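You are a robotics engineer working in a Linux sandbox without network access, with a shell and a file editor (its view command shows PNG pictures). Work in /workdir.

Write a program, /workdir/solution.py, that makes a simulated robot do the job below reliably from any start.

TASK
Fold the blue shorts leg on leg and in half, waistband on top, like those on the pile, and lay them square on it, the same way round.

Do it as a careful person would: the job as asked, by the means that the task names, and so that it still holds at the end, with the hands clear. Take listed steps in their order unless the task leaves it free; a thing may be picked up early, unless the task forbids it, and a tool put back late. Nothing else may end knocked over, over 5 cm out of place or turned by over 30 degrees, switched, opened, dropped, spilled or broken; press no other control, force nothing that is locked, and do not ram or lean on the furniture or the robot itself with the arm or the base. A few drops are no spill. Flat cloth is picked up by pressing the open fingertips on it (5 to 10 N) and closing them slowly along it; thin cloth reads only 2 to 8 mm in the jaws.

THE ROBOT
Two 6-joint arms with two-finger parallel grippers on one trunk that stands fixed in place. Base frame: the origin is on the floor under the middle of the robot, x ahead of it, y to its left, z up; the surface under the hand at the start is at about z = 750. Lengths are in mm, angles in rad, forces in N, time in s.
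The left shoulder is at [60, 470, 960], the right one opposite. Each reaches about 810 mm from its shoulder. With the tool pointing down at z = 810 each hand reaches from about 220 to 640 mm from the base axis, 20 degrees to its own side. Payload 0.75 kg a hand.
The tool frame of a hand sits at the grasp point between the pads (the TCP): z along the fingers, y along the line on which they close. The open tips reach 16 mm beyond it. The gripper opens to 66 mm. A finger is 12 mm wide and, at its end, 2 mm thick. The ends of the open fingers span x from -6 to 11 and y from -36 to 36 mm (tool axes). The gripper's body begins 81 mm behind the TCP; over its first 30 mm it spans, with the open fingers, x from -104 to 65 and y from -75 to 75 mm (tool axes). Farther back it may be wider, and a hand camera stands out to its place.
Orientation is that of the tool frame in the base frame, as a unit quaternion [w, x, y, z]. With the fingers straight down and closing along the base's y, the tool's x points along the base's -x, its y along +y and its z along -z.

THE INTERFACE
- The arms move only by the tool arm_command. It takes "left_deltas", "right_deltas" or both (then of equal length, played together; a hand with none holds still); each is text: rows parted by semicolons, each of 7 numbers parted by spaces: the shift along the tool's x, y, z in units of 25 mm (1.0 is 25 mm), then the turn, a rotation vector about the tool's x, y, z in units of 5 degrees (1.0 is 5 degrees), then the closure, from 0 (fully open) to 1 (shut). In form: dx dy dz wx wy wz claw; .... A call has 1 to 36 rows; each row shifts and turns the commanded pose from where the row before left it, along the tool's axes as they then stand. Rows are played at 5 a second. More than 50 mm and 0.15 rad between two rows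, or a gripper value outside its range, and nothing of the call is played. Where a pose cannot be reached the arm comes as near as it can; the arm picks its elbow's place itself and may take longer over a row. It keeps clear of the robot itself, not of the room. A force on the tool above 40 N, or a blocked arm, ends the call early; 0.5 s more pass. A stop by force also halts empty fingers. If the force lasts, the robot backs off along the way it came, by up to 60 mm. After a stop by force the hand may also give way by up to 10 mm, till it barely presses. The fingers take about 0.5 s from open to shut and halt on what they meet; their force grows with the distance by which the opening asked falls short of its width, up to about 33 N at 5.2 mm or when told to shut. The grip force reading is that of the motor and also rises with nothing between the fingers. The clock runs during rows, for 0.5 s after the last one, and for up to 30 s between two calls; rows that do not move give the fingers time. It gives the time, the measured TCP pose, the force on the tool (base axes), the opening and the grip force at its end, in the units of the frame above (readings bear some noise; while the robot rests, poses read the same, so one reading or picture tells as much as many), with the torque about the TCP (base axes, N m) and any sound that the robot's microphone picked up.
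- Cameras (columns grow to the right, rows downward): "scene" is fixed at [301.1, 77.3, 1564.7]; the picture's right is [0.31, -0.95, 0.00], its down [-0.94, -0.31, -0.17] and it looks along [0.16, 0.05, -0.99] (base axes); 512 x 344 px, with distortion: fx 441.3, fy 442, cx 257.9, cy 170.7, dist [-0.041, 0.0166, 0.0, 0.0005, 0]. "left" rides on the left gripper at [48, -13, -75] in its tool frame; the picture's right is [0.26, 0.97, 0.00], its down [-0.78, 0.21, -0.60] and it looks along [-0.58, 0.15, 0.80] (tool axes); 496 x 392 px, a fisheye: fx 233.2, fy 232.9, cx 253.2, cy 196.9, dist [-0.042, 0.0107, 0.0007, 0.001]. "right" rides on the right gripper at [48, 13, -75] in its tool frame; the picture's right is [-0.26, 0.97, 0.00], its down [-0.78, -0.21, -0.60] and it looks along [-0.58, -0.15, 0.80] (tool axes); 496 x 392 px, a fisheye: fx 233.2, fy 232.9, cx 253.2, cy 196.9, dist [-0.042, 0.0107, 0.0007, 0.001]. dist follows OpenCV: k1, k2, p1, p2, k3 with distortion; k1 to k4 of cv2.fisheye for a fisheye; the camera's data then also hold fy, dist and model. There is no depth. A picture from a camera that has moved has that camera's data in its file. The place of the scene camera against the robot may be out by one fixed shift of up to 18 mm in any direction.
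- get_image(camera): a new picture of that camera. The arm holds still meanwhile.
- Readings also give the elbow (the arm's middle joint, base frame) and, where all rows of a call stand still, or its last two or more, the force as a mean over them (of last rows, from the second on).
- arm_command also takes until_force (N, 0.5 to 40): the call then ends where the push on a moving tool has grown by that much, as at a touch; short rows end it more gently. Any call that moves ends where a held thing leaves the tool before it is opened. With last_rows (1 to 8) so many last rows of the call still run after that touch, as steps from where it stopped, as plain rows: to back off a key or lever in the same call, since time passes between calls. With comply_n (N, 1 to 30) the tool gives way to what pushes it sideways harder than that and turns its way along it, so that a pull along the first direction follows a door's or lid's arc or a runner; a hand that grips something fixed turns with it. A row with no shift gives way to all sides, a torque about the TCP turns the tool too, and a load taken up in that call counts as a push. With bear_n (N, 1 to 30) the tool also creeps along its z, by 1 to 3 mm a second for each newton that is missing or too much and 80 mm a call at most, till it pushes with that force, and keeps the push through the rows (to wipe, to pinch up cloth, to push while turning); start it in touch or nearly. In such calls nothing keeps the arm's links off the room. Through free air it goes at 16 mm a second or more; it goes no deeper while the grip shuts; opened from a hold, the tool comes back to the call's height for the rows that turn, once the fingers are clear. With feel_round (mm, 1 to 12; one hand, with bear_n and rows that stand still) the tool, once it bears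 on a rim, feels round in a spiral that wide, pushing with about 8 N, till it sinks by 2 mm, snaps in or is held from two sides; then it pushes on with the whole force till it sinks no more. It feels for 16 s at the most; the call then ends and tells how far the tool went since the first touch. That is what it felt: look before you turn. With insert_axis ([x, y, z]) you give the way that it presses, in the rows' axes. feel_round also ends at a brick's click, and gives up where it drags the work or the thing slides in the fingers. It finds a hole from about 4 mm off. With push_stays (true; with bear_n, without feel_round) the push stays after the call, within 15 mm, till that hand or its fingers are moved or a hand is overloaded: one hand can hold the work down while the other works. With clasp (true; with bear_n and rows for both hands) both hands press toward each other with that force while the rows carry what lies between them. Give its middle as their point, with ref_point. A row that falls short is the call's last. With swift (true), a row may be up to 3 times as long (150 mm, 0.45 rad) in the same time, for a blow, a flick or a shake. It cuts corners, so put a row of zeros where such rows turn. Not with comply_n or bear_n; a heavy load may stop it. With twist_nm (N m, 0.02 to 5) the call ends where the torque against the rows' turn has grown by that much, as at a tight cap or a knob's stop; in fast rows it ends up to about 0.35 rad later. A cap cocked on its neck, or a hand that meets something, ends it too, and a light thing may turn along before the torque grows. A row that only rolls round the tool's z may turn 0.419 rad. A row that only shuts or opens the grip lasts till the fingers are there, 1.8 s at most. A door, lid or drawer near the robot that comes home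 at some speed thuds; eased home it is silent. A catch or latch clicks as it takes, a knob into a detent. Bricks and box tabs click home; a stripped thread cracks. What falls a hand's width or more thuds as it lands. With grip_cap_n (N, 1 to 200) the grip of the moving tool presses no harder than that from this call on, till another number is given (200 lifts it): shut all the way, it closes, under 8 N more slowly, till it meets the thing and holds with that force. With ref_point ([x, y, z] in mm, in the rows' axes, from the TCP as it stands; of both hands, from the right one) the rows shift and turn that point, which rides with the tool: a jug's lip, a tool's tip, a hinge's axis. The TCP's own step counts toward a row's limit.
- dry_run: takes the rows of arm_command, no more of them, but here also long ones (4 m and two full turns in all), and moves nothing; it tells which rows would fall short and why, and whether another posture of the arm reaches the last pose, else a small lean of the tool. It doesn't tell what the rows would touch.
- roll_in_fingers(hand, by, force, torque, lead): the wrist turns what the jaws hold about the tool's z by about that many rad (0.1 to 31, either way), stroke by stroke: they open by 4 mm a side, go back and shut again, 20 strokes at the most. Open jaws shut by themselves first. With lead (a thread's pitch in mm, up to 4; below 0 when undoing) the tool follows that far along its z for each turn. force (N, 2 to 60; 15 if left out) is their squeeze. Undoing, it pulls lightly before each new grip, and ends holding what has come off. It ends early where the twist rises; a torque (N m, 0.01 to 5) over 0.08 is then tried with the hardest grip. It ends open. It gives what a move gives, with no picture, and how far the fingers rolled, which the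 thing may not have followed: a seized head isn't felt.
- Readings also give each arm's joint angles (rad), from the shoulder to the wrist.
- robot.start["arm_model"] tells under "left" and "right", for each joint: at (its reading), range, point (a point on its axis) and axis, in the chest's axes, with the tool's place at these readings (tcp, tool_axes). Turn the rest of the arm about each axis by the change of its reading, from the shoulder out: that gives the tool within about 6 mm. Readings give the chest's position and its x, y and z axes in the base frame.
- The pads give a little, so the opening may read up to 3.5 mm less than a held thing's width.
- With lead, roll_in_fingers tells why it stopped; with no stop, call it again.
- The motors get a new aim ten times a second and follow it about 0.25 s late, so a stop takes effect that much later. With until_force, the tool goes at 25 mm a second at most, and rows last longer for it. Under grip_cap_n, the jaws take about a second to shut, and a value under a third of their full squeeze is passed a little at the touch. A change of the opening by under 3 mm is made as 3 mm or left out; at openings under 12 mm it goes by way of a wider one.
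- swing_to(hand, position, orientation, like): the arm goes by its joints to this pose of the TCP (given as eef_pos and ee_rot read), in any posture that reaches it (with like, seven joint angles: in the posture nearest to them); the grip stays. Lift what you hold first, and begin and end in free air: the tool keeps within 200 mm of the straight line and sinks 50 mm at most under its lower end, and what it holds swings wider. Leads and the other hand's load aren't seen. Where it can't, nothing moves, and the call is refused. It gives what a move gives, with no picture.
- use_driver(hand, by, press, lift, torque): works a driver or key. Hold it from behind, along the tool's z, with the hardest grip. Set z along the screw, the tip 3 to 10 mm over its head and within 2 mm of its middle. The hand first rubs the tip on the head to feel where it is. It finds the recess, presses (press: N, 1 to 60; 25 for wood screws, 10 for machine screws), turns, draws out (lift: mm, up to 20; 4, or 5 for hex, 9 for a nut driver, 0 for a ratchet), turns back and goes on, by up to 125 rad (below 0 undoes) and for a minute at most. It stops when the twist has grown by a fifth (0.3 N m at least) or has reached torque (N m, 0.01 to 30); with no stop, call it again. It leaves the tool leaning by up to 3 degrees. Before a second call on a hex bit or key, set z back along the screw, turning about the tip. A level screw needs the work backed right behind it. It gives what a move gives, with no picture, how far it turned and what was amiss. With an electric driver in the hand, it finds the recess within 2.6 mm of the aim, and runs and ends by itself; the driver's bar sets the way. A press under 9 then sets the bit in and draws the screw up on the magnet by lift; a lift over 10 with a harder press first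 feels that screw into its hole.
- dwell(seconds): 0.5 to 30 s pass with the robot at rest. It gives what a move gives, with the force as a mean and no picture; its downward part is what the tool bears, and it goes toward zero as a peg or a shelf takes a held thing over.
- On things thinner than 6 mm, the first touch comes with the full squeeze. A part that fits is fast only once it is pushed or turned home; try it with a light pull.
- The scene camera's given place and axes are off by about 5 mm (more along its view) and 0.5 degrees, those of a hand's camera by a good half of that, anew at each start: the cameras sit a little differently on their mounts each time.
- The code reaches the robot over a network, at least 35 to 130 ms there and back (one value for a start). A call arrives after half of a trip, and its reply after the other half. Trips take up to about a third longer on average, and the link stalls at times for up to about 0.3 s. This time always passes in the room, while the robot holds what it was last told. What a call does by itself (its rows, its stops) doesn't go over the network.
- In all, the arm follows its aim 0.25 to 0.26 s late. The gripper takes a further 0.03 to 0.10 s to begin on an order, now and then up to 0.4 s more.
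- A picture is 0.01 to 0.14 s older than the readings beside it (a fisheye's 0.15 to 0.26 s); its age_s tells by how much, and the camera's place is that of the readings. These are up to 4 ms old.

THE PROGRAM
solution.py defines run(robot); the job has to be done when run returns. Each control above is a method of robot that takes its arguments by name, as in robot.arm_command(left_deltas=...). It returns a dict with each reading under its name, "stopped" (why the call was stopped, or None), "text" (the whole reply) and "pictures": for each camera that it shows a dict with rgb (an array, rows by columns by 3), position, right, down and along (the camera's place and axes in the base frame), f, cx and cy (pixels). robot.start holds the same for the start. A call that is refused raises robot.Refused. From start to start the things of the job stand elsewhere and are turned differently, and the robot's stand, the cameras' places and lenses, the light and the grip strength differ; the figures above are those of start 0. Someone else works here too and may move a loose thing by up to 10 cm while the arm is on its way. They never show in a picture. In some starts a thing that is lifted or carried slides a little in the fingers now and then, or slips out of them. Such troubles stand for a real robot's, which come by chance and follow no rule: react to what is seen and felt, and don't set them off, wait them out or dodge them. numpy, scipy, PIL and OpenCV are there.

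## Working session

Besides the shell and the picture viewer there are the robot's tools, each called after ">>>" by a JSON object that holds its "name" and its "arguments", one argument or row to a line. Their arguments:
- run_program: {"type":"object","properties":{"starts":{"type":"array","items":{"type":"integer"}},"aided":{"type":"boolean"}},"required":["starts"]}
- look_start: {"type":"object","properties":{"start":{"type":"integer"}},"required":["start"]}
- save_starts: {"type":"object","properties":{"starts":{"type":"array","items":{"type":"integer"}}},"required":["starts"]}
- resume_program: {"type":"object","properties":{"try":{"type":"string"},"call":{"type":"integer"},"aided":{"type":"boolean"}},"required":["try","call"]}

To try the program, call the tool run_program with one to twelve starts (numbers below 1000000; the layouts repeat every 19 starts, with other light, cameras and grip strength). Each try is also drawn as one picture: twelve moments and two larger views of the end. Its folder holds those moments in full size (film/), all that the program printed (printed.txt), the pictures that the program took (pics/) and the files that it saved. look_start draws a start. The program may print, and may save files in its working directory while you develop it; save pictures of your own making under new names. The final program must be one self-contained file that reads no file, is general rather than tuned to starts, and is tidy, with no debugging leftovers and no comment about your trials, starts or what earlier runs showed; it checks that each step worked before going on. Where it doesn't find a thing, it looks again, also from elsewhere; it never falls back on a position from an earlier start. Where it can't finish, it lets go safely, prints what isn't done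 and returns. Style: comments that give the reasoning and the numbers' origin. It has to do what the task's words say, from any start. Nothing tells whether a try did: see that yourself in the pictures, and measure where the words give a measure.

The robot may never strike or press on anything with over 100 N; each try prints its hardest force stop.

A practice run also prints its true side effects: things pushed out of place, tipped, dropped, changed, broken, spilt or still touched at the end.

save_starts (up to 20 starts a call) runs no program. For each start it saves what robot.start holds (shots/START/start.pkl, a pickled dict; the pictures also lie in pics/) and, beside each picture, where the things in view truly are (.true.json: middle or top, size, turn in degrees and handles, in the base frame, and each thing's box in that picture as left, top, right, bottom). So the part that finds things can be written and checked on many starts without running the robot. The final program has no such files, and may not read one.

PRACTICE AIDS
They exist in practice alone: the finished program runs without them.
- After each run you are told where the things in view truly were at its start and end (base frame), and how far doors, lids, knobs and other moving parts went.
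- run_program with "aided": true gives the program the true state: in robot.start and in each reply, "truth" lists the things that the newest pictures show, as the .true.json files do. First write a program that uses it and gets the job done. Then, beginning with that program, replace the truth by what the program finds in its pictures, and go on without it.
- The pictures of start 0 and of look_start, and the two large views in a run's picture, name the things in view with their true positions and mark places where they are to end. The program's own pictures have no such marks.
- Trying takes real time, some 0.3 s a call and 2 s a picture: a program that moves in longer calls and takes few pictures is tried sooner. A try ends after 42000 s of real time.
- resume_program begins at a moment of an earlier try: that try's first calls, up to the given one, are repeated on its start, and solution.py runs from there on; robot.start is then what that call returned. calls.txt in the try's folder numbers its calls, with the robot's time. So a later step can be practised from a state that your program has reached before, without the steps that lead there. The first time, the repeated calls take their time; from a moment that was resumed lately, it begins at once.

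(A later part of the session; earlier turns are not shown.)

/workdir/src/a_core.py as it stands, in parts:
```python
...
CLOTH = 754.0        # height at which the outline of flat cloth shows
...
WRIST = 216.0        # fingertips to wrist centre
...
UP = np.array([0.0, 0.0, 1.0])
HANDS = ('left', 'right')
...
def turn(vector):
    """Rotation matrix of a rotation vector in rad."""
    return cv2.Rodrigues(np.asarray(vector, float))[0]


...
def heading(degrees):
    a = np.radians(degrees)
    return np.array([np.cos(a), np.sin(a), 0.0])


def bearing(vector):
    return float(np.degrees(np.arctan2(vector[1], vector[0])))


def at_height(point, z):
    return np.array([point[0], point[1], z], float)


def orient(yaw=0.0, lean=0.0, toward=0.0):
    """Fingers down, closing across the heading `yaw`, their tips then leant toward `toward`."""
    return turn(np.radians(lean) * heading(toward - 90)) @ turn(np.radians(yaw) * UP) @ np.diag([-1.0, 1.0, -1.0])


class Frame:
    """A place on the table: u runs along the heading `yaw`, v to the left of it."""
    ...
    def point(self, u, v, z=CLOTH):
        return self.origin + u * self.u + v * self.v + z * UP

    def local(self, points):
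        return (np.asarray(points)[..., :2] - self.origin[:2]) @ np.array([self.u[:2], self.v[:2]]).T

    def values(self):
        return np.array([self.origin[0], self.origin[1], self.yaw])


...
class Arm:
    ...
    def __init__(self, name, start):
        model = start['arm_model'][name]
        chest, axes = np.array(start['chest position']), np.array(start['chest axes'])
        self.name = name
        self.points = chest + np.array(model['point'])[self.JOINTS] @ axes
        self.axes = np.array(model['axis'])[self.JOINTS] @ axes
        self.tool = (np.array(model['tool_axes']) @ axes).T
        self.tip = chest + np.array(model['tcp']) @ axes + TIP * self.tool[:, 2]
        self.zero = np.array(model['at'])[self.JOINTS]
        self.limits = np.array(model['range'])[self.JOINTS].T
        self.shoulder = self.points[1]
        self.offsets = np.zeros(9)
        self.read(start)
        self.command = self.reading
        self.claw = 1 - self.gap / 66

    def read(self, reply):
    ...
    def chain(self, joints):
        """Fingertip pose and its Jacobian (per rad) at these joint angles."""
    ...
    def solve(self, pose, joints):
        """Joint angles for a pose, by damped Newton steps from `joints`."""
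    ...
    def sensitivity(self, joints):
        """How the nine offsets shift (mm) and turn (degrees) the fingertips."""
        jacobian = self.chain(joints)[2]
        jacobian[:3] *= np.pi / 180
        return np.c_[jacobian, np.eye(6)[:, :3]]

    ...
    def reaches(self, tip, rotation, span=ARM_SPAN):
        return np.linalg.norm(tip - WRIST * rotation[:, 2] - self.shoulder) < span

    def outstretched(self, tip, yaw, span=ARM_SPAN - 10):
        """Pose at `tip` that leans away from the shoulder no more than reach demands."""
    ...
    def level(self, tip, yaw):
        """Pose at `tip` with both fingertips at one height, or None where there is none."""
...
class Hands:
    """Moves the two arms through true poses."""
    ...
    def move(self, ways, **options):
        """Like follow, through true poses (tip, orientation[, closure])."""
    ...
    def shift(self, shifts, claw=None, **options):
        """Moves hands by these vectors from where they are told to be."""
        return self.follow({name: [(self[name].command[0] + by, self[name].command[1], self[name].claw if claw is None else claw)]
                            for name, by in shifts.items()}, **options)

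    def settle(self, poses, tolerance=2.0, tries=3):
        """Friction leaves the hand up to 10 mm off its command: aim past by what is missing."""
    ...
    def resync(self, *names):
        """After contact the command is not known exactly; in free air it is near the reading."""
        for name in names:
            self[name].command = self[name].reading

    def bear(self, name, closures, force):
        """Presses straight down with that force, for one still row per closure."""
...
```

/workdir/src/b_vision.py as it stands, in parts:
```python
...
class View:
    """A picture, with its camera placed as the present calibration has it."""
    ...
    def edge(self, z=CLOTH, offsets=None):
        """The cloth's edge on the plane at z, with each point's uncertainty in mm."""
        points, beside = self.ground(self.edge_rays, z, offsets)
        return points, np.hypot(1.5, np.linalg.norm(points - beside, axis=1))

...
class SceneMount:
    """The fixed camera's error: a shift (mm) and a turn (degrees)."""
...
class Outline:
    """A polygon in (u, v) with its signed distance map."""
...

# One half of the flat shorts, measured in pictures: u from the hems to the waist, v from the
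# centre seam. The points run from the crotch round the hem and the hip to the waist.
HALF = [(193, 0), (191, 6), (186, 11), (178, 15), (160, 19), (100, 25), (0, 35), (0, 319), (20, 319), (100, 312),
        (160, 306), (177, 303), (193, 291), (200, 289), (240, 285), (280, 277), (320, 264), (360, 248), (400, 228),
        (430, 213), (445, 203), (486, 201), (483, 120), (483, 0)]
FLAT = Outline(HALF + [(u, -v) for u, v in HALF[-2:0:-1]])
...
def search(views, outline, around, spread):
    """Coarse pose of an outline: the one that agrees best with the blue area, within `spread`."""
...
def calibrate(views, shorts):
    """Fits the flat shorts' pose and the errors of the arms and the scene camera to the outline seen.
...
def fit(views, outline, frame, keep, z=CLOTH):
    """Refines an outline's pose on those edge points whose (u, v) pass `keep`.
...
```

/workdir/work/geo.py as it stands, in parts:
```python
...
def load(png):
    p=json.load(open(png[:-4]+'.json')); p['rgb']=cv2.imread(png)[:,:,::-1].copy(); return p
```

```bash
cd /workdir/work; cat > dbg.py <<'E'


import time, pickle
np.set_printoptions(precision=1, suppress=True, linewidth=200)
T0 = time.time()
def show(job, tag, names=HANDS):
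    for n in names:
        a = job.hands[n]; p, R = a.pose()
        print(f"{tag} t={job.hands.time:.1f} real={time.time()-T0:.0f} {n} tip={p} off={a.reading[0]-a.command[0]} z={R[:,2]*57.3} F={a.force} T={a.torque.tolist()} gap={a.gap} sq={a.squeeze}", flush=True)
def snap(job, tag, cams=('scene',)):
    for c in cams:
        r = job.robot.get_image(camera=c)
        if c == 'scene':
            for t in r.get('truth') or []:
                if 'own_corners' in t: print('   ', tag, 'own', t['own_corners'], 'neck', t['neck'], 'top', t['top_z'])
                else: print('   ', tag, t['name'], t['centre'], t['yaw'])
def which(robot):
    return tuple(int(v) for v in [t for t in robot.start['truth'] if 'own_corners' in t][0]['centre'][:2])
def keep_state(job, name, **more):
    pickle.dump(dict(offsets={n: job.hands[n].offsets for n in HANDS}, scene=job.scene.offsets, **more), open(name + '.pkl', 'wb'))
    print('STATE', name, {n: np.round(job.hands[n].offsets, 2).tolist() for n in HANDS}, np.round(job.scene.offsets, 2).tolist(), more)
E
cat > e5.py <<'E'


FOLDED_ONCE = Outline([(u, -v) for u, v in HALF])

class Job:
    def __init__(self, robot):
        self.robot, self.hands, self.scene = robot, Hands(robot), SceneMount()

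    def look(self, camera):
        return View(self.robot.get_image(camera=camera)['pictures'][camera], self.scene if camera == 'scene' else self.hands[camera])

    def survey(self):
        hands = self.hands
        views = [View(p, self.scene if c == 'scene' else hands[c]) for c, p in self.robot.start['pictures'].items()]
        shorts, _ = calibrate(views, search(views, FLAT, Frame(250, 0, 0), (150, 250, 40)))
        for u, v, z in ((170, 150, 1000), (30, 150, 870)):
            hands.move({n: [(*hands[n].outstretched(shorts.point(u, s * v, z), shorts.yaw), 0)] for n, s in zip(HANDS, (1, -1))}, hold=1)
            views += [self.look(n) for n in HANDS]
        shorts, misfit = calibrate(views, shorts)
        print('shorts', shorts.values(), np.round(misfit, 2).tolist(), [hands[n].sensitivity(hands[n].joints) @ hands[n].offsets for n in HANDS])
        return shorts

    def hover(self, poses, height, claw, exact=True):
        hands = self.hands
        hands.move({n: [(p + (height + 30) * UP, R, claw), (p + height * UP, R)] for n, (p, R) in poses.items()})
        if exact:
            hands.settle({n: (p + height * UP, R) for n, (p, R) in poses.items()})

    def touch(self, name, force):
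        arm = self.hands[name]
        for _ in range(3):
            if self.hands.bear(name, [arm.claw] * 6, force) < 6 or arm.pose()[0][2] < CLOTH + 1: break
        show(self, 'touch', [name])

    def shut(self, name, force=6):
        self.hands.bear(name, np.linspace(0, 1, 9)[1:], force); show(self, 'shut', [name])

    def rise(self, names, height=60, claw=None):
        self.hands.shift({n: height * UP for n in names}, claw); self.hands.resync(*names)

    def close_gap(self, shorts):
        hands = self.hands
        dy = min(0, 70 - shorts.point(45, 0)[1])
        self.hover({n: hands[n].outstretched(shorts.point(50, s * 160), shorts.yaw) for n, s in zip(HANDS, (1, -1))}, 12, 1, False)
        for n in HANDS: self.touch(n, 4)
        hands.shift({n: (dy - s * 32) * shorts.v for n, s in zip(HANDS, (1, -1))}, step=15); show(self, 'slid')
        self.rise(HANDS, 70, None)
        return Frame(*shorts.point(0, dy)[:2], shorts.yaw)

    def find_hem(self, shorts, views):
        pts = np.vstack([v.edge()[0] for v in views]); uv = shorts.local(pts)
        inner = uv[(np.abs(uv[:, 0] - 50) < 30) & (np.abs(uv[:, 1]) < 50)]
        hem = uv[(np.abs(uv[:, 0]) < 25) & (np.abs(np.abs(uv[:, 1]) - 70) < 40)]
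        print('inner v', np.sort(inner[:, 1])[::3], 'hem', [np.median(hem[hem[:, 1] * s > 0, 0]) for s in (1, -1)])
        v = np.mean(np.percentile(inner[:, 1], [15, 85])) if len(inner) > 5 else 0
        return shorts.point(45 + (np.median(hem[:, 0]) if len(hem) else 0), v)

    def first_fold(self, shorts):
        hands = self.hands; L, R = hands['left'], hands['right']
        moved = self.close_gap(shorts)
        hands.move({'left': [(*L.outstretched(shorts.point(200, 280, 900), 0), 1)], 'right': [(*R.outstretched(moved.point(25, 0, 810), shorts.yaw), 0)]}, hold=1)
        snap(self, 'gap'); H = self.find_hem(moved, [self.look('right')]); print('H', H)
        W0 = shorts.point(435, 0); yaw = bearing(W0 - H)
        pose = R.level(H, shorts.yaw) or (H, orient(shorts.yaw)); self.hover({'right': pose}, 12, 0); show(self, 'overH', ['right']); snap(self, 'overH', ['right'])
        self.touch('right', 6); self.shut('right'); snap(self, 'H', ['right', 'scene'])
        H = R.pose()[0]
        for psi in range(20, 60, 2):
            W = H + 390 * heading(psi)
            if L.reaches(W, orient(psi, 20, psi), 570): break
        print('psi', psi)
        P = shorts.point(400, 165)
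        self.hover({'left': L.outstretched(P, 0)}, 12, 1, False); self.touch('left', 4)
        start = L.outstretched(P, 0); below = L.command[0][2] - L.reading[0][2] + L.pose()[0][2] - P[2]
        angs = np.linspace(0, psi - yaw, 7)[1:]
        hands.move({'left': [L.outstretched(H + turn(np.radians(a) * UP) @ at_height(P - H, 0) + (P[2] - H[2] + below) * UP, a) for a in angs],
                    'right': [(H + 8 * UP, turn(np.radians(a) * UP) @ pose[1]) for a in angs]}, step=35); show(self, 'dragged')
        self.rise(['left'], 70)
        seat = Frame(*(H - 45 * heading(psi))[:2], psi)
        hands.move({'left': [(*L.outstretched(seat.point(360, 20, 900), psi), 0)]}, hold=1)
        view = self.look('left'); snap(self, 'dragged')
        seat, uv = fit([view], FLAT, seat, lambda u, v: u > 330); print('seat', seat.values(), len(uv), 'neck', seat.point(483, 0))
        W = seat.point(435, 0); pose = L.level(W, seat.yaw); print('W', W, np.linalg.norm(W - H))
        self.hover({'left': pose}, 12, 0); show(self, 'overW', ['left']); snap(self, 'overW', ['left'])
        self.touch('left', 6); self.shut('left'); snap(self, 'W', ['left', 'scene'])
        span = 392
        def both(W, psi, drop=0):
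            return {'left': L.outstretched(W, psi), 'right': R.outstretched(W - span * heading(psi) + drop * UP, psi)}
        def go(seq, **kw):
            seq = [both(*s) for s in seq]; hands.move({n: [s[n] for s in seq] for n in HANDS}, **kw)
        W = L.pose()[0]; H = R.pose()[0]; psi0 = bearing(W - H)
        Ws, psis = np.array([680, 40, 1030.]), 32
        go([(W + 60 * UP, psi0)]); show(self, 'lift'); hands.resync(*HANDS)
        go([(W + 60 * UP + (Ws - W - 60 * UP) * s, psi0 + (psis - psi0) * s, 20 * s) for s in np.linspace(0, 1, 6)[1:]]); show(self, 'top'); snap(self, 'top', ['scene', 'left', 'right'])
        seq = []; W = Ws.copy(); n = 8
        for k in range(1, n + 1):
            s = k / n; psi = psis - 15 * s; W = W + 215 / n * heading(psi + 90 + 1)
            seq.append((at_height(W, 770 + 260 * (1 - s) + 15 * np.sin(np.pi * s)), psi, 20 * (1 - s)))
        go(seq[:4]); show(self, 'mid'); snap(self, 'mid'); go(seq[4:]); show(self, 'down'); snap(self, 'down')
        hands.shift({n: 0 * UP for n in HANDS}, 0.5); self.rise(HANDS, 90)
        return Frame(*(seq[-1][0] - 435 * heading(12) + 30 * heading(102))[:2], 12)

    def park(self):
        self.hands.move({'left': [([300, 400, 1030], orient(0, -15, 0), 0)], 'right': [([300, -250, 1030], orient(0, -15, 0), 0)]}, hold=1)

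    def second_fold(self, piece, kind):
        hands = self.hands; L, R = hands['left'], hands['right']
        hands.move({n: [(*hands[n].outstretched(piece.point(150, v, 950), piece.yaw), 0)] for n, v in zip(HANDS, (60, -300))}, hold=1)
        views = [self.look(n) for n in HANDS]
        piece = search(views, FOLDED_ONCE, piece, (60, 60, 15)); piece, uv = fit(views, FOLDED_ONCE, piece, lambda u, v: u > -100, 757)
        print('piece', piece.values(), len(uv), sum(v.edge_rays.shape[1] for v in views))
        keep_state(self, 'piece', piece=piece.values().tolist())
        a = piece.yaw; out = {'left': 1, 'right': -1}; edge = {'left': piece.point(208, 0), 'right': piece.point(208, -288)}
        if kind == 'a':
            yaws = {n: 90 * out[n] for n in HANDS}
            poses = {n: hands[n].level(edge[n] - out[n] * 28 * piece.v, a + yaws[n]) for n in HANDS}; lean = 0
        elif kind == 'b':
            yaws = {n: 0 for n in HANDS}
            poses = {n: hands[n].level(edge[n] - out[n] * 20 * piece.v, a) for n in HANDS}; lean = 45
        else:
            yaws = {n: 0 for n in HANDS}; lean = 52; poses = {}
            for n in HANDS:
                Q = orient(a, lean, a - 90 * out[n]); low = at_height(edge[n] + out[n] * 14 * piece.v, 751)
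                poses[n] = (low + 34 * Q[:, 1] * np.sign(Q[2, 1]), Q); print('scoop reach', n, np.linalg.norm(poses[n][0] - WRIST * Q[:, 2] - hands[n].shoulder))
        self.hover(poses, 14, 0); show(self, 'overP'); snap(self, 'overP', ['scene', 'left', 'right'])
        for n in HANDS:
            if kind == 'c':
                hands.bear(n, [0] * 8, 3); show(self, 'touch', [n])
                hands.shift({n: -out[n] * 50 * piece.v}, step=8); show(self, 'under', [n]); snap(self, 'under', [n])
                Q = hands[n].command[1]; hands.shift({n: -12 * Q[:, 1] * np.sign(Q[2, 1]) + 4 * UP}, 1, step=3, hold=2); show(self, 'shut', [n])
            else:
                self.touch(n, 6); self.shut(n)
        snap(self, 'gripped', ['scene', 'left', 'right'])
        tips = {n: hands[n].pose()[0] for n in HANDS}; mid = (tips['left'] + tips['right']) / 2; half = np.linalg.norm(tips['left'] - mid) + (6 if kind == 'b' else 0)
        def pose(n, mid, psi):
            tip = mid + out[n] * half * heading(psi + 90)
            if lean:
                Q = orient(psi + yaws[n], lean, psi - 90 * out[n])
                return tip, Q
            return hands[n].outstretched(tip, psi + yaws[n])
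        def go(seq, **kw): hands.move({n: [pose(n, *s) for s in seq] for n in HANDS}, **kw)
        go([(mid + 60 * UP, a)]); hands.resync(*HANDS); show(self, 'lift'); snap(self, 'lift', ['scene', 'left', 'right'])
        top = np.array([520, 100, 1065.]); end = np.array([250, 100, 775.])
        go([(at_height(mid, 950), a), (top, 0)]); show(self, 'top2'); snap(self, 'top2', ['scene', 'left', 'right'])
        seq = [(top + (end - top) * s + 20 * np.sin(np.pi * s) * UP, 0) for s in np.linspace(0, 1, 9)[1:]]
        go(seq[:4]); snap(self, 'mid2'); go(seq[4:]); show(self, 'down2'); snap(self, 'down2', ['scene', 'left', 'right'])
        hands.shift({n: 0 * UP for n in HANDS}, 0.6)
        if lean: hands.shift({n: 45 * out[n] * heading(90) + 10 * UP for n in HANDS})
        self.rise(HANDS, 90); self.park(); snap(self, 'end', ['scene', 'left', 'right'])

def run(robot):
    job = Job(robot); c = which(robot)
    kind = {(462, 64): 'a', (431, 17): 'a', (452, 56): 'b', (449, -97): 'b', (498, 135): 'c', (432, 2): 'c'}[c]
    snap(job, 'start'); shorts = job.survey()
    piece = job.first_fold(shorts); job.park(); snap(job, 'folded', ['scene', 'left', 'right'])
    job.second_fold(piece, kind)
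E
cat > mk.sh <<'E'
#!/bin/sh
cd /workdir; cat src/a_core.py src/b_vision.py work/dbg.py "$@" > solution.py; python -m py_compile solution.py
E
chmod +x mk.sh; ./mk.sh work/e5.py
cat > fake.py <<'E'
"""kinematic stand-in for catching coding errors and unreachable poses"""
import pickle,json,sys,numpy as np
from scipy.spatial.transform import Rotation as Rot
class Fake:
    class Refused(Exception): pass
    def __init__(s,n,ns):
        s.start=pickle.load(open(f'/workdir/shots/{n}/start.pkl','rb')); s.start['truth']=json.load(open(f'/workdir/shots/{n}/pics/000_scene.true.json'))['things']
        s.ns=ns; s.arm={h:ns['Arm'](h,s.start) for h in ('left','right')}; s.st=dict(s.start); s.t=0
        s.cmd={h:(np.array(s.start[h+'_eef_pos']),a.reading[1]) for h,a in s.arm.items()}
        s.p0=dict(s.start['pictures']); s.c0=dict(s.cmd)
    def arm_command(s,**k):
        for h in s.arm:
            if h+'_deltas' not in k: continue
            p,R=s.cmd[h]; a=s.arm[h]; rows=[list(map(float,r.split())) for r in k[h+'_deltas'].split(';')]; worst=0; jump=0
            for r in rows:
                assert np.linalg.norm(r[:3])*25<=50 and np.radians(np.linalg.norm(r[3:6])*5)<=0.15 and 0<=r[6]<=1,r
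                p=p+R@np.array(r[:3])*25; R=R@Rot.from_rotvec(np.radians(np.array(r[3:6])*5)).as_matrix()
                q=a.solve((p+16*R[:,2],R),a.joints); jump=max(jump,np.abs(q-a.joints).max()); a.joints=q; worst=max(worst,np.linalg.norm(a.chain(q)[0]-p-16*R[:,2]))
            if 'bear_n' in k: p=p.copy(); p[2]=752-16*R[2,2]+34*abs(R[2,1])*(1-r[6])
            if worst>4 or jump>0.45: print('   !! short',h,round(worst),'jump',round(jump,2),p.round(),a.joints.round(2))
            s.cmd[h]=(p-([0,0,1.2*k['bear_n']] if 'bear_n' in k else np.zeros(3)),R); x,y,z,w=Rot.from_matrix(R).as_quat()
            s.st.update({h+'_eef_pos':p,h+'_ee_rot':[w,x,y,z],h+'_joint angles':np.insert(a.joints,2,0),h+'_finger_gap':max(4,66*(1-r[6]))})
        s.t+=0.2*len(rows)+0.6; s.st['t']=s.t; s.st['stopped']=None; return s.st
    def get_image(s,camera): return dict(s.st,pictures={camera:s.p0[camera]})
if __name__=='__main__':
    ns={}; exec(compile(open('/workdir/solution.py').read(),'solution.py','exec'),ns)
    if len(sys.argv)>2: exec(sys.argv[2],ns)
    ns['run'](Fake(int(sys.argv[1]),ns))
E
mkdir -p /tmp/f; cd /tmp/f; for s in 2 14 3; do python /workdir/work/fake.py $s "
cal0=calibrate
def calibrate(v,s): return cal0(v[:3],s)
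def fit(v,o,f,k,z=0): return f,[]
s0=search
def search(v,o,a,s): return s0(v,o,a,s) if o is FLAT else a
Job.find_hem=lambda s,f,v:f.point(45,0)
def snap(*a):pass" 2>&1 | cut -c1-150; done
```

```text
shorts [222.6  68.4  -1.7] [0.2, 0.22, 0.18] [array([ 6.3, -1.4,  1.1, -0.2, -1.1,  3. ]), array([ 5.2, -5.3,  2.4, -2.6, -1.6,  1.6])]
touch t=6.6 real=2 left tip=[277.5 226.8 752.7] off=[-0.   0.   4.8] z=[ -0.    0.  -57.3] F=[ 0.2 -0.3 -0.1] T=[0.02, 0.02, 0.04] gap=4 sq=0.0
touch t=8.4 real=2 right tip=[267.7 -93.  754.8] off=[0.  0.  4.8] z=[  0.   -0.  -57.3] F=[0.4 0.4 0.9] T=[-0.02, -0.03, -0.01] gap=4 sq=0.1
slid t=9.6 real=2 left tip=[276.5 194.5 747.9] off=[-0.  0.  0.] z=[ -0.   -0.1 -57.3] F=[ 0.2 -0.3 -0.1] T=[0.02, 0.02, 0.04] gap=4 sq=0.0
slid t=9.6 real=2 right tip=[269.1 -61.  749.9] off=[-0.  0. -0.] z=[  0.1   0.  -57.3] F=[0.4 0.4 0.9] T=[-0.02, -0.03, -0.01] gap=4 sq=0.1
H [267.6  67.1 754. ]
overH t=13.6 real=2 right tip=[267.6  67.1 766. ] off=[ 0.  0. -0.] z=[  0.    0.  -57.3] F=[0.4 0.4 0.9] T=[-0.02, -0.03, -0.01] gap=66.0 sq=0.1
touch t=17.2 real=2 right tip=[267.5  67.  755.6] off=[0.  0.  7.2] z=[ -0.    0.  -57.3] F=[0.4 0.4 0.9] T=[-0.02, -0.03, -0.01] gap=66.0 sq=0.1
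shut t=19.4 real=2 right tip=[267.5  67.  754.2] off=[0.  0.  7.2] z=[ -0.    0.  -57.3] F=[0.4 0.4 0.9] T=[-0.02, -0.03, -0.01] gap=4 sq=0.1
psi 24
touch t=23.2 real=2 left tip=[627.5 221.2 754.4] off=[0.  0.  4.8] z=[ 10.9  -4.8 -56. ] F=[ 0.2 -0.3 -0.1] T=[0.02, 0.02, 0.04] gap=4 sq=0.0
dragged t=25.0 real=3 left tip=[524.8 362.2 749.6] off=[0. 0. 0.] z=[ -0.    0.  -57.3] F=[ 0.2 -0.3 -0.1] T=[0.02, 0.02, 0.04] gap=4 sq=0.0
dragged t=25.0 real=3 right tip=[267.5  67.1 762.2] off=[ 0.  0. -0.] z=[  0.    0.  -57.3] F=[0.4 0.4 0.9] T=[-0.02, -0.03, -0.01] gap=4 sq=0.1
seat [226.3  48.7  24. ] 0 neck [667.6 245.2 754. ]
W [623.7 225.7 754. ] 390.00005204137426
overW t=29.0 real=3 left tip=[623.7 225.7 766. ] off=[-0.  0. -0.] z=[ 10.9   4.8 -56. ] F=[ 0.2 -0.3 -0.1] T=[0.02, 0.02, 0.04] gap=66.0 sq=0.0
touch t=32.6 real=3 left tip=[623.8 225.6 755.1] off=[-0.   0.   7.2] z=[ 10.9   4.8 -56. ] F=[ 0.2 -0.3 -0.1] T=[0.02, 0.02, 0.04] gap=66.0 sq=0.0
shut t=34.8 real=3 left tip=[623.8 225.6 754.7] off=[-0.   0.   7.2] z=[ 10.9   4.8 -56. ] F=[ 0.2 -0.3 -0.1] T=[0.02, 0.02, 0.04] gap=4 sq=0.0
lift t=35.8 real=3 left tip=[623.8 225.6 814.7] off=[0. 0. 0.] z=[ 10.9  -4.7 -56. ] F=[ 0.2 -0.3 -0.1] T=[0.02, 0.02, 0.04] gap=4 sq=0.0
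lift t=35.8 real=3 right tip=[265.7  66.2 814.7] off=[0. 0. 0.] z=[  0.7   1.9 -57.3] F=[0.4 0.4 0.9] T=[-0.02, -0.03, -0.01] gap=4 sq=0.1
top t=38.4 real=3 left tip=[ 680.   40. 1030.] off=[-0. -0.  0.] z=[ 42.7 -29.6 -24.2] F=[ 0.2 -0.3 -0.1] T=[0.02, 0.02, 0.04] gap=4 sq=0.0
top t=38.4 real=3 right tip=[ 347.6 -167.7 1050. ] off=[ 0.  0. -0.] z=[ -0.    0.  -57.3] F=[0.4 0.4 0.9] T=[-0.02, -0.03, -0.01] gap=4 sq=0.1
mid t=40.6 real=3 left tip=[629.1 134.6 915. ] off=[ 0. -0.  0.] z=[ 23.9 -14.1 -50.1] F=[ 0.2 -0.3 -0.1] T=[0.02, 0.02, 0.04] gap=4 sq=0.0
mid t=40.6 real=3 right tip=[272.3 -28.  925. ] off=[-0.  0. -0.] z=[  0.   -0.  -57.3] F=[0.4 0.4 0.9] T=[-0.02, -0.03, -0.01] gap=4 sq=0.1
down t=42.8 real=3 left tip=[590.9 235.  770. ] off=[0. 0. 0.] z=[  1.8  -0.8 -57.3] F=[ 0.2 -0.3 -0.1] T=[0.02, 0.02, 0.04] gap=4 sq=0.0
down t=42.8 real=3 right tip=[216.  120.4 770. ] off=[-0.  0.  0.] z=[  2.5   9.6 -56.4] F=[0.4 0.4 0.9] T=[-0.02, -0.03, -0.01] gap=4 sq=0.1
piece [159.1 173.9  12. ] 0 309
STATE piece {'left': [-0.23, -0.1, -0.33, -0.83, -0.47, 3.26, 0.68, -0.44, -0.8], 'right': [0.24, 0.03, 0.26, -2.91, 1.31, 0.05, 1.32, 4.25, 4.44]} [-
overP t=52.6 real=3 left tip=[368.4 189.8 768. ] off=[-0. -0. -0.] z=[ -0.   -0.  -57.3] F=[ 0.2 -0.3 -0.1] T=[0.02, 0.02, 0.04] gap=66.0 sq=0.0
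overP t=52.6 real=3 right tip=[416.7 -37.2 768. ] off=[-0. -0.  0.] z=[  0.   -0.  -57.3] F=[0.4 0.4 0.9] T=[-0.02, -0.03, -0.01] gap=66.0 sq=0.1
touch t=54.4 real=3 left tip=[368.4 189.8 753.7] off=[-0.  -0.   7.2] z=[ -0.   -0.  -57.3] F=[ 0.2 -0.3 -0.1] T=[0.02, 0.02, 0.04] gap=66.0 sq=0.0
shut t=56.6 real=3 left tip=[368.4 189.6 753. ] off=[-0.  -0.   7.2] z=[ -0.   -0.  -57.3] F=[ 0.2 -0.3 -0.1] T=[0.02, 0.02, 0.04] gap=4 sq=0.0
touch t=58.4 real=3 right tip=[416.7 -37.2 754.5] off=[-0.  -0.   7.2] z=[  0.   -0.  -57.3] F=[0.4 0.4 0.9] T=[-0.02, -0.03, -0.01] gap=66.0 sq=0.1
shut t=60.6 real=3 right tip=[416.5 -37.1 754.3] off=[-0.  -0.   7.2] z=[ -0.    0.  -57.3] F=[0.4 0.4 0.9] T=[-0.02, -0.03, -0.01] gap=4 sq=0.1
lift t=61.6 real=3 left tip=[368.3 189.6 813.6] off=[0. 0. 0.] z=[ -0.   -0.  -57.3] F=[ 0.2 -0.3 -0.1] T=[0.02, 0.02, 0.04] gap=4 sq=0.0
lift t=61.6 real=3 right tip=[416.5 -37.1 813.6] off=[0. 0. 0.] z=[  0.   -0.  -57.3] F=[0.4 0.4 0.9] T=[-0.02, -0.03, -0.01] gap=4 sq=0.1
top2 t=64.0 real=3 left tip=[ 520.   215.9 1065. ] off=[-0. -0.  0.] z=[ 11.3  -6.2 -55.8] F=[ 0.2 -0.3 -0.1] T=[0.02, 0.02, 0.04] gap=4 sq=0.0
top2 t=64.0 real=3 right tip=[ 520.   -15.9 1065. ] off=[0. 0. 0.] z=[ 26.8  26.4 -43.2] F=[0.4 0.4 0.9] T=[-0.02, -0.03, -0.01] gap=4 sq=0.1
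down2 t=68.4 real=3 left tip=[250.  215.9 775. ] off=[ 0. -0. -0.] z=[  0.    0.  -57.3] F=[ 0.2 -0.3 -0.1] T=[0.02, 0.02, 0.04] gap=4 sq=0.0
down2 t=68.4 real=3 right tip=[250.  -15.9 775. ] off=[ 0. -0. -0.] z=[  0.   -0.  -57.3] F=[0.4 0.4 0.9] T=[-0.02, -0.03, -0.01] gap=4 sq=0.1
Traceback (most recent call last):
  File "/workdir/work/fake.py", line 28, in <module>
    ns['run'](Fake(int(sys.argv[1]),ns))
    ~~~~~~~~~^^^^^^^^^^^^^^^^^^^^^^^^^^^
  File "solution.py", line 630, in run
    snap(job, 'start'); shorts = job.survey()
                                 ~~~~~~~~~~^^
  File "solution.py", line 494, in survey
    hands.move({n: [(*hands[n].outstretched(shorts.point(u, s * v, z), shorts.yaw), 0)] for n, s in zip(HANDS, (1, -1))}, hold=1)
    ~~~~~~~~~~^^^^^^^^^^^^^^^^^^^^^^^^^^^^^^^^^^^^^^^^^^^^^^^^^^^^^^^^^^^^^^^^^^^^^^^^^^^^^^^^^^^^^^^^^^^^^^^^^^^^^^^^^^^^^^^^^^^
  File "solution.py", line 225, in move
    return self.follow(readings, **options)
           ~~~~~~~~~~~^^^^^^^^^^^^^^^^^^^^^
  File "solution.py", line 215, in follow
    return self.play({name: path + path[-1:] * hold for name, path in paths.items()}, **options)
           ~~~~~~~~~^^^^^^^^^^^^^^^^^^^^^^^^^^^^^^^^^^^^^^^^^^^^^^^^^^^^^^^^^^^^^^^^^^^^^^^^^^^^
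  File "solution.py", line 190, in play
    reply = self.robot.arm_command(**texts, **options)
  File "/workdir/work/fake.py", line 16, in arm_command
    assert np.linalg.norm(r[:3])*25<=50 and np.radians(np.linalg.norm(r[3:6])*5)<=0.15 and 0<=r[6]<=1,r
           ^^^^^^^^^^^^^^^^^^^^^^^^^^^^^^^^^^^^^^^^^^^^^^^^^^^^^^^^^^^^^^^^^^^^^^^^^^^^^^^^^^^^^^^^^^
AssertionError: [-0.539, -0.4248, 0.1034, 0.1198, -0.6095, 0.0167, -0.0008]
shorts [259.4 119.4   2.9] [0.15, 0.2, 0.29] [array([-1.6,  0.2,  4.9, -1.8,  1.7,  2. ]), array([-0.7,  0.2,  3.2,  1.1,  0.3,  4.1])]
touch t=8.0 real=3 left tip=[301.7 282.  756.8] off=[-0.   0.   4.8] z=[  0.1   0.1 -57.3] F=[-0.7  0.  -1. ] T=[0.0, -0.01, 0.01] gap=4 sq=0.0
touch t=11.6 real=3 right tip=[317.4 -37.8 755.1] off=[ 0.  -0.   4.8] z=[  0.   -0.  -57.3] F=[-0.1  0.8 -0.6] T=[-0.04, 0.0, -0.02] gap=4 sq=0.1
slid t=13.4 real=3 left tip=[305.  198.3 752.4] off=[-0.  0.  0.] z=[ -0.4   0.  -57.3] F=[-0.7  0.  -1. ] T=[0.0, -0.01, 0.01] gap=4 sq=0.0
slid t=13.4 real=3 right tip=[318.6 -57.5 750.2] off=[-0. -0.  0.] z=[  0.1  -0.  -57.3] F=[-0.1  0.8 -0.6] T=[-0.04, 0.0, -0.02] gap=4 sq=0.1
H [306.9  70.1 754. ]
overH t=17.6 real=3 right tip=[306.9  70.1 766. ] off=[-0. -0.  0.] z=[  6.    0.3 -57. ] F=[-0.1  0.8 -0.6] T=[-0.04, 0.0, -0.02] gap=66.0 sq=0.1
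touch t=21.2 real=3 right tip=[307.   70.2 756.1] off=[-0.  -0.   7.2] z=[  6.    0.3 -57. ] F=[-0.1  0.8 -0.6] T=[-0.04, 0.0, -0.02] gap=66.0 sq=0.1
shut t=23.4 real=3 right tip=[307.   70.2 755.7] off=[-0.  -0.   7.2] z=[  6.    0.3 -57. ] F=[-0.1  0.8 -0.6] T=[-0.04, 0.0, -0.02] gap=4 sq=0.1
psi 32
touch t=29.0 real=3 left tip=[650.8 304.3 758.1] off=[0.  0.  4.8] z=[ 10.5  -2.9 -56.2] F=[-0.7  0.  -1. ] T=[0.0, -0.01, 0.01] gap=4 sq=0.0
dragged t=30.8 real=4 left tip=[540.4 414.2 753.4] off=[-0. -0. -0.] z=[  0.   -0.  -57.3] F=[-0.7  0.  -1. ] T=[0.0, -0.01, 0.01] gap=4 sq=0.0
dragged t=30.8 real=4 right tip=[307.   70.2 763.7] off=[ 0. -0. -0.] z=[  5.5   2.5 -57. ] F=[-0.1  0.8 -0.6] T=[-0.04, 0.0, -0.02] gap=4 sq=0.1
seat [268.8  46.3  32. ] 0 neck [678.4 302.3 754. ]
W [637.7 276.9 754. ] 390.00367984214773
overW t=35.0 real=4 left tip=[637.7 276.9 766. ] off=[0. 0. 0.] z=[ 10.1   6.3 -56. ] F=[-0.7  0.  -1. ] T=[0.0, -0.01, 0.01] gap=66.0 sq=0.0
touch t=38.6 real=4 left tip=[637.8 277.  757.3] off=[0.  0.  7.2] z=[ 10.1   6.4 -56. ] F=[-0.7  0.  -1. ] T=[0.0, -0.01, 0.01] gap=66.0 sq=0.0
shut t=40.8 real=4 left tip=[637.8 277.  756.3] off=[0.  0.  7.2] z=[ 10.1   6.4 -56. ] F=[-0.7  0.  -1. ] T=[0.0, -0.01, 0.01] gap=4 sq=0.0
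lift t=41.8 real=4 left tip=[637.8 277.  816.3] off=[-0.  0.  0.] z=[ 10.4  -3.5 -56.2] F=[-0.7  0.  -1. ] T=[0.0, -0.01, 0.01] gap=4 sq=0.0
lift t=41.8 real=4 right tip=[305.4  69.2 816.3] off=[-0. -0. -0.] z=[  2.5   5.4 -57. ] F=[-0.1  0.8 -0.6] T=[-0.04, 0.0, -0.02] gap=4 sq=0.1
top t=44.4 real=4 left tip=[ 680.   40. 1030.] off=[-0. -0.  0.] z=[ 42.7 -29.6 -24.2] F=[-0.7  0.  -1. ] T=[0.0, -0.01, 0.01] gap=4 sq=0.0
top t=44.4 real=4 right tip=[ 347.6 -167.7 1050. ] off=[-0. -0. -0.] z=[ -0.   -0.  -57.3] F=[-0.1  0.8 -0.6] T=[-0.04, 0.0, -0.02] gap=4 sq=0.1
mid t=46.6 real=4 left tip=[629.1 134.6 915. ] off=[-0.  0.  0.] z=[ 23.9 -14.1 -50.1] F=[-0.7  0.  -1. ] T=[0.0, -0.01, 0.01] gap=4 sq=0.0
mid t=46.6 real=4 right tip=[272.3 -28.  925. ] off=[-0. -0.  0.] z=[  0.   -0.  -57.3] F=[-0.1  0.8 -0.6] T=[-0.04, 0.0, -0.02] gap=4 sq=0.1
down t=48.8 real=4 left tip=[590.9 235.  770. ] off=[-0.  0.  0.] z=[  1.8  -0.8 -57.3] F=[-0.7  0.  -1. ] T=[0.0, -0.01, 0.01] gap=4 sq=0.0
down t=48.8 real=4 right tip=[216.  120.4 770. ] off=[-0. -0. -0.] z=[  2.5   9.6 -56.4] F=[-0.1  0.8 -0.6] T=[-0.04, 0.0, -0.02] gap=4 sq=0.1
piece [159.1 173.9  12. ] 0 465
STATE piece {'left': [-0.66, -0.25, -0.25, 3.15, 0.48, -0.53, 2.58, 4.49, 2.98], 'right': [-0.02, -0.44, -0.11, 0.72, -0.36, -4.34, 0.22, -3.34, -1.18
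scoop reach left 288.6987084620817
scoop reach right 469.03093376450835
overP t=57.6 real=4 left tip=[364.  210.4 791.8] off=[0. 0. 0.] z=[  9.4 -44.2 -35.3] F=[-0.7  0.  -1. ] T=[0.0, -0.01, 0.01] gap=66.0 sq=0.0
overP t=57.6 real=4 right tip=[421.  -57.8 791.8] off=[-0.  0. -0.] z=[ -9.4  44.2 -35.3] F=[-0.1  0.8 -0.6] T=[-0.04, 0.0, -0.02] gap=66.0 sq=0.1
touch t=59.8 real=4 left tip=[364.  210.4 787.4] off=[0.  0.  3.6] z=[  9.4 -44.2 -35.3] F=[-0.7  0.  -1. ] T=[0.0, -0.01, 0.01] gap=66.0 sq=0.0
under t=61.8 real=4 left tip=[374.2 161.1 784.2] off=[ 0. -0. -0.] z=[  9.2 -44.3 -35.2] F=[-0.7  0.  -1. ] T=[0.0, -0.01, 0.01] gap=66.0 sq=0.0
shut t=63.6 real=4 left tip=[373.2 168.8 778.8] off=[ 0.  0. -0.] z=[  9.3 -44.2 -35.3] F=[-0.7  0.  -1. ] T=[0.0, -0.01, 0.01] gap=4 sq=0.0
touch t=65.8 real=4 right tip=[421.  -57.8 782.7] off=[-0.   0.   3.6] z=[ -9.4  44.2 -35.3] F=[-0.1  0.8 -0.6] T=[-0.04, 0.0, -0.02] gap=66.0 sq=0.1
under t=67.8 real=4 right tip=[410.5  -8.6 779.5] off=[-0.  0.  0.] z=[ -9.5  44.2 -35.2] F=[-0.1  0.8 -0.6] T=[-0.04, 0.0, -0.02] gap=66.0 sq=0.1
shut t=69.6 real=4 right tip=[411.3 -16.1 774. ] off=[0. 0. 0.] z=[ -9.4  44.2 -35.2] F=[-0.1  0.8 -0.6] T=[-0.04, 0.0, -0.02] gap=4 sq=0.1
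lift t=70.6 real=4 left tip=[372.6 168.7 836.4] off=[0. 0. 0.] z=[  9.4 -44.2 -35.3] F=[-0.7  0.  -1. ] T=[0.0, -0.01, 0.01] gap=4 sq=0.0
lift t=70.6 real=4 right tip=[411.9 -16.  836.4] off=[0. 0. 0.] z=[ -9.4  44.2 -35.3] F=[-0.1  0.8 -0.6] T=[-0.04, 0.0, -0.02] gap=4 sq=0.1
top2 t=72.8 real=4 left tip=[ 520.   194.4 1065. ] off=[ 0. -0.  0.] z=[  0.  -45.2 -35.3] F=[-0.7  0.  -1. ] T=[0.0, -0.01, 0.01] gap=4 sq=0.0
top2 t=72.8 real=4 right tip=[ 520.     5.6 1065. ] off=[-0. -0.  0.] z=[ -0.   45.1 -35.3] F=[-0.1  0.8 -0.6] T=[-0.04, 0.0, -0.02] gap=4 sq=0.1
down2 t=77.2 real=4 left tip=[250.  194.4 775. ] off=[-0. -0. -0.] z=[  0.  -45.2 -35.3] F=[-0.7  0.  -1. ] T=[0.0, -0.01, 0.01] gap=4 sq=0.0
down2 t=77.2 real=4 right tip=[250.    5.6 775. ] off=[ 0. -0. -0.] z=[ -0.   45.2 -35.3] F=[-0.1  0.8 -0.6] T=[-0.04, 0.0, -0.02] gap=4 sq=0.1
   !! short right 0 jump 0.57 [ 305. -249. 1044.] [0.7 0.1 1.6 0.1 1.7 0.7]
```

```bash
cd /workdir; sed -i 's/self.claw = 1 - self.gap \/ 66/self.claw = float(np.clip(1 - self.gap \/ 66, 0, 1))/' src/a_core.py
python - <<'E'
s=open('/workdir/work/e5.py').read()
s=s.replace("""    kind = {""","""    if c in ((494, -110), (436, 56)):
        return push_test(job, c)
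    kind = {""")
s=s.replace("def run(robot):","""def push_test(job, c):
    job.survey(); job.park(); hands = job.hands; L = hands['left']
    t = [t for t in job.robot.start['truth'] if 'beige' in t['name']]
    P = Frame(375, 459, -2) if c == (494, -110) else Frame(402, 630, 1)
    for y in (0, 120):
        hands.move({'left': [(P.point(-90, y, 1000), orient(0, 0, 0), 0)]}, hold=1); snap(job, 'pile', ['left', 'scene'])
    keep_state(job, 'pile')
    tip = P.point(0, 185, 757); R = orient(80)
    hands.move({'left': [(tip + 80 * UP, R, 0), (tip + 20 * UP, R)]}); hands.settle({'left': (tip + 3 * UP, R)}); snap(job, 'beside', ['left'])
    for k in range(3):
        print(hands.shift({'left': -30 * P.v}, step=10, until_force=20)); show(job, 'push', ['left']); snap(job, 'push', ['left', 'scene'])
    hands.shift({'left': 20 * P.v}); job.rise(['left'], 100)
    job.hover({'left': (P.point(0, -20, 782), R)}, 12, 0); hands.bear('left', [0] * 8, 6); show(job, 'top', ['left'])
    hands.shift({'left': 50 * P.v}, step=10); show(job, 'topslide', ['left']); job.rise(['left'], 100); job.park(); snap(job, 'end', ['left', 'scene'])

def run(robot):""")
open('/workdir/work/e5.py','w').write(s)
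E
work/mk.sh work/e5.py; cd /tmp/f;  for s in 14 1; do python /workdir/work/fake.py $s "
cal0=calibrate
def calibrate(v,s): return cal0(v[:3],s)
def fit(v,o,f,k,z=0): return f,[]
s0=search
def search(v,o,a,s): return s0(v,o,a,s) if o is FLAT else a
Job.find_hem=lambda s,f,v:f.point(45,0)
def snap(*a):pass" 2>&1 | grep -v ' t=' | cut -c1-150; done
```

```text
shorts [ 206.8 -114.     3.6] [0.19, 0.17, 0.25] [array([-7.1,  4.7,  5.9, -1.2,  3.7,  6.1]), array([ 1.7,  2.3,  4.7,  1.8, -0.2,  1.3])]
H [ 251.7 -111.2  754. ]
psi 42
seat [ 218.4 -141.2   42. ] 0 neck [577.4 182.  754. ]
W [541.7 149.9 754. ] 390.0223615331372
piece [159.1 173.9  12. ] 0 439
STATE piece {'left': [-0.88, -0.65, 0.18, 4.29, 0.82, 3.45, 1.28, 3.81, 2.47], 'right': [-0.24, -0.75, -0.35, 1.21, -0.45, -2.25, 0.19, -3.3, -0.16]} 
   !! short right 0 jump 0.47 [ 304. -250. 1040.] [0.7 0.1 1.6 0.1 1.7 0.7]
shorts [ 252.9 -148.4    8.1] [0.35, 0.26, 0.2] [array([-2.8,  9.4,  4.4,  0.8,  2.5,  1. ]), array([ 2.9, -9.9,  6.6, -3.9, -2.9,  2.9])]
STATE pile {'left': [-0.61, -0.35, 0.51, 2.16, 1.52, -0.26, 2.27, 2.88, 4.27], 'right': [0.61, -0.74, -0.18, -6.16, 0.63, 1.48, -4.61, 3.22, 3.44]} [4
None
None
None
```

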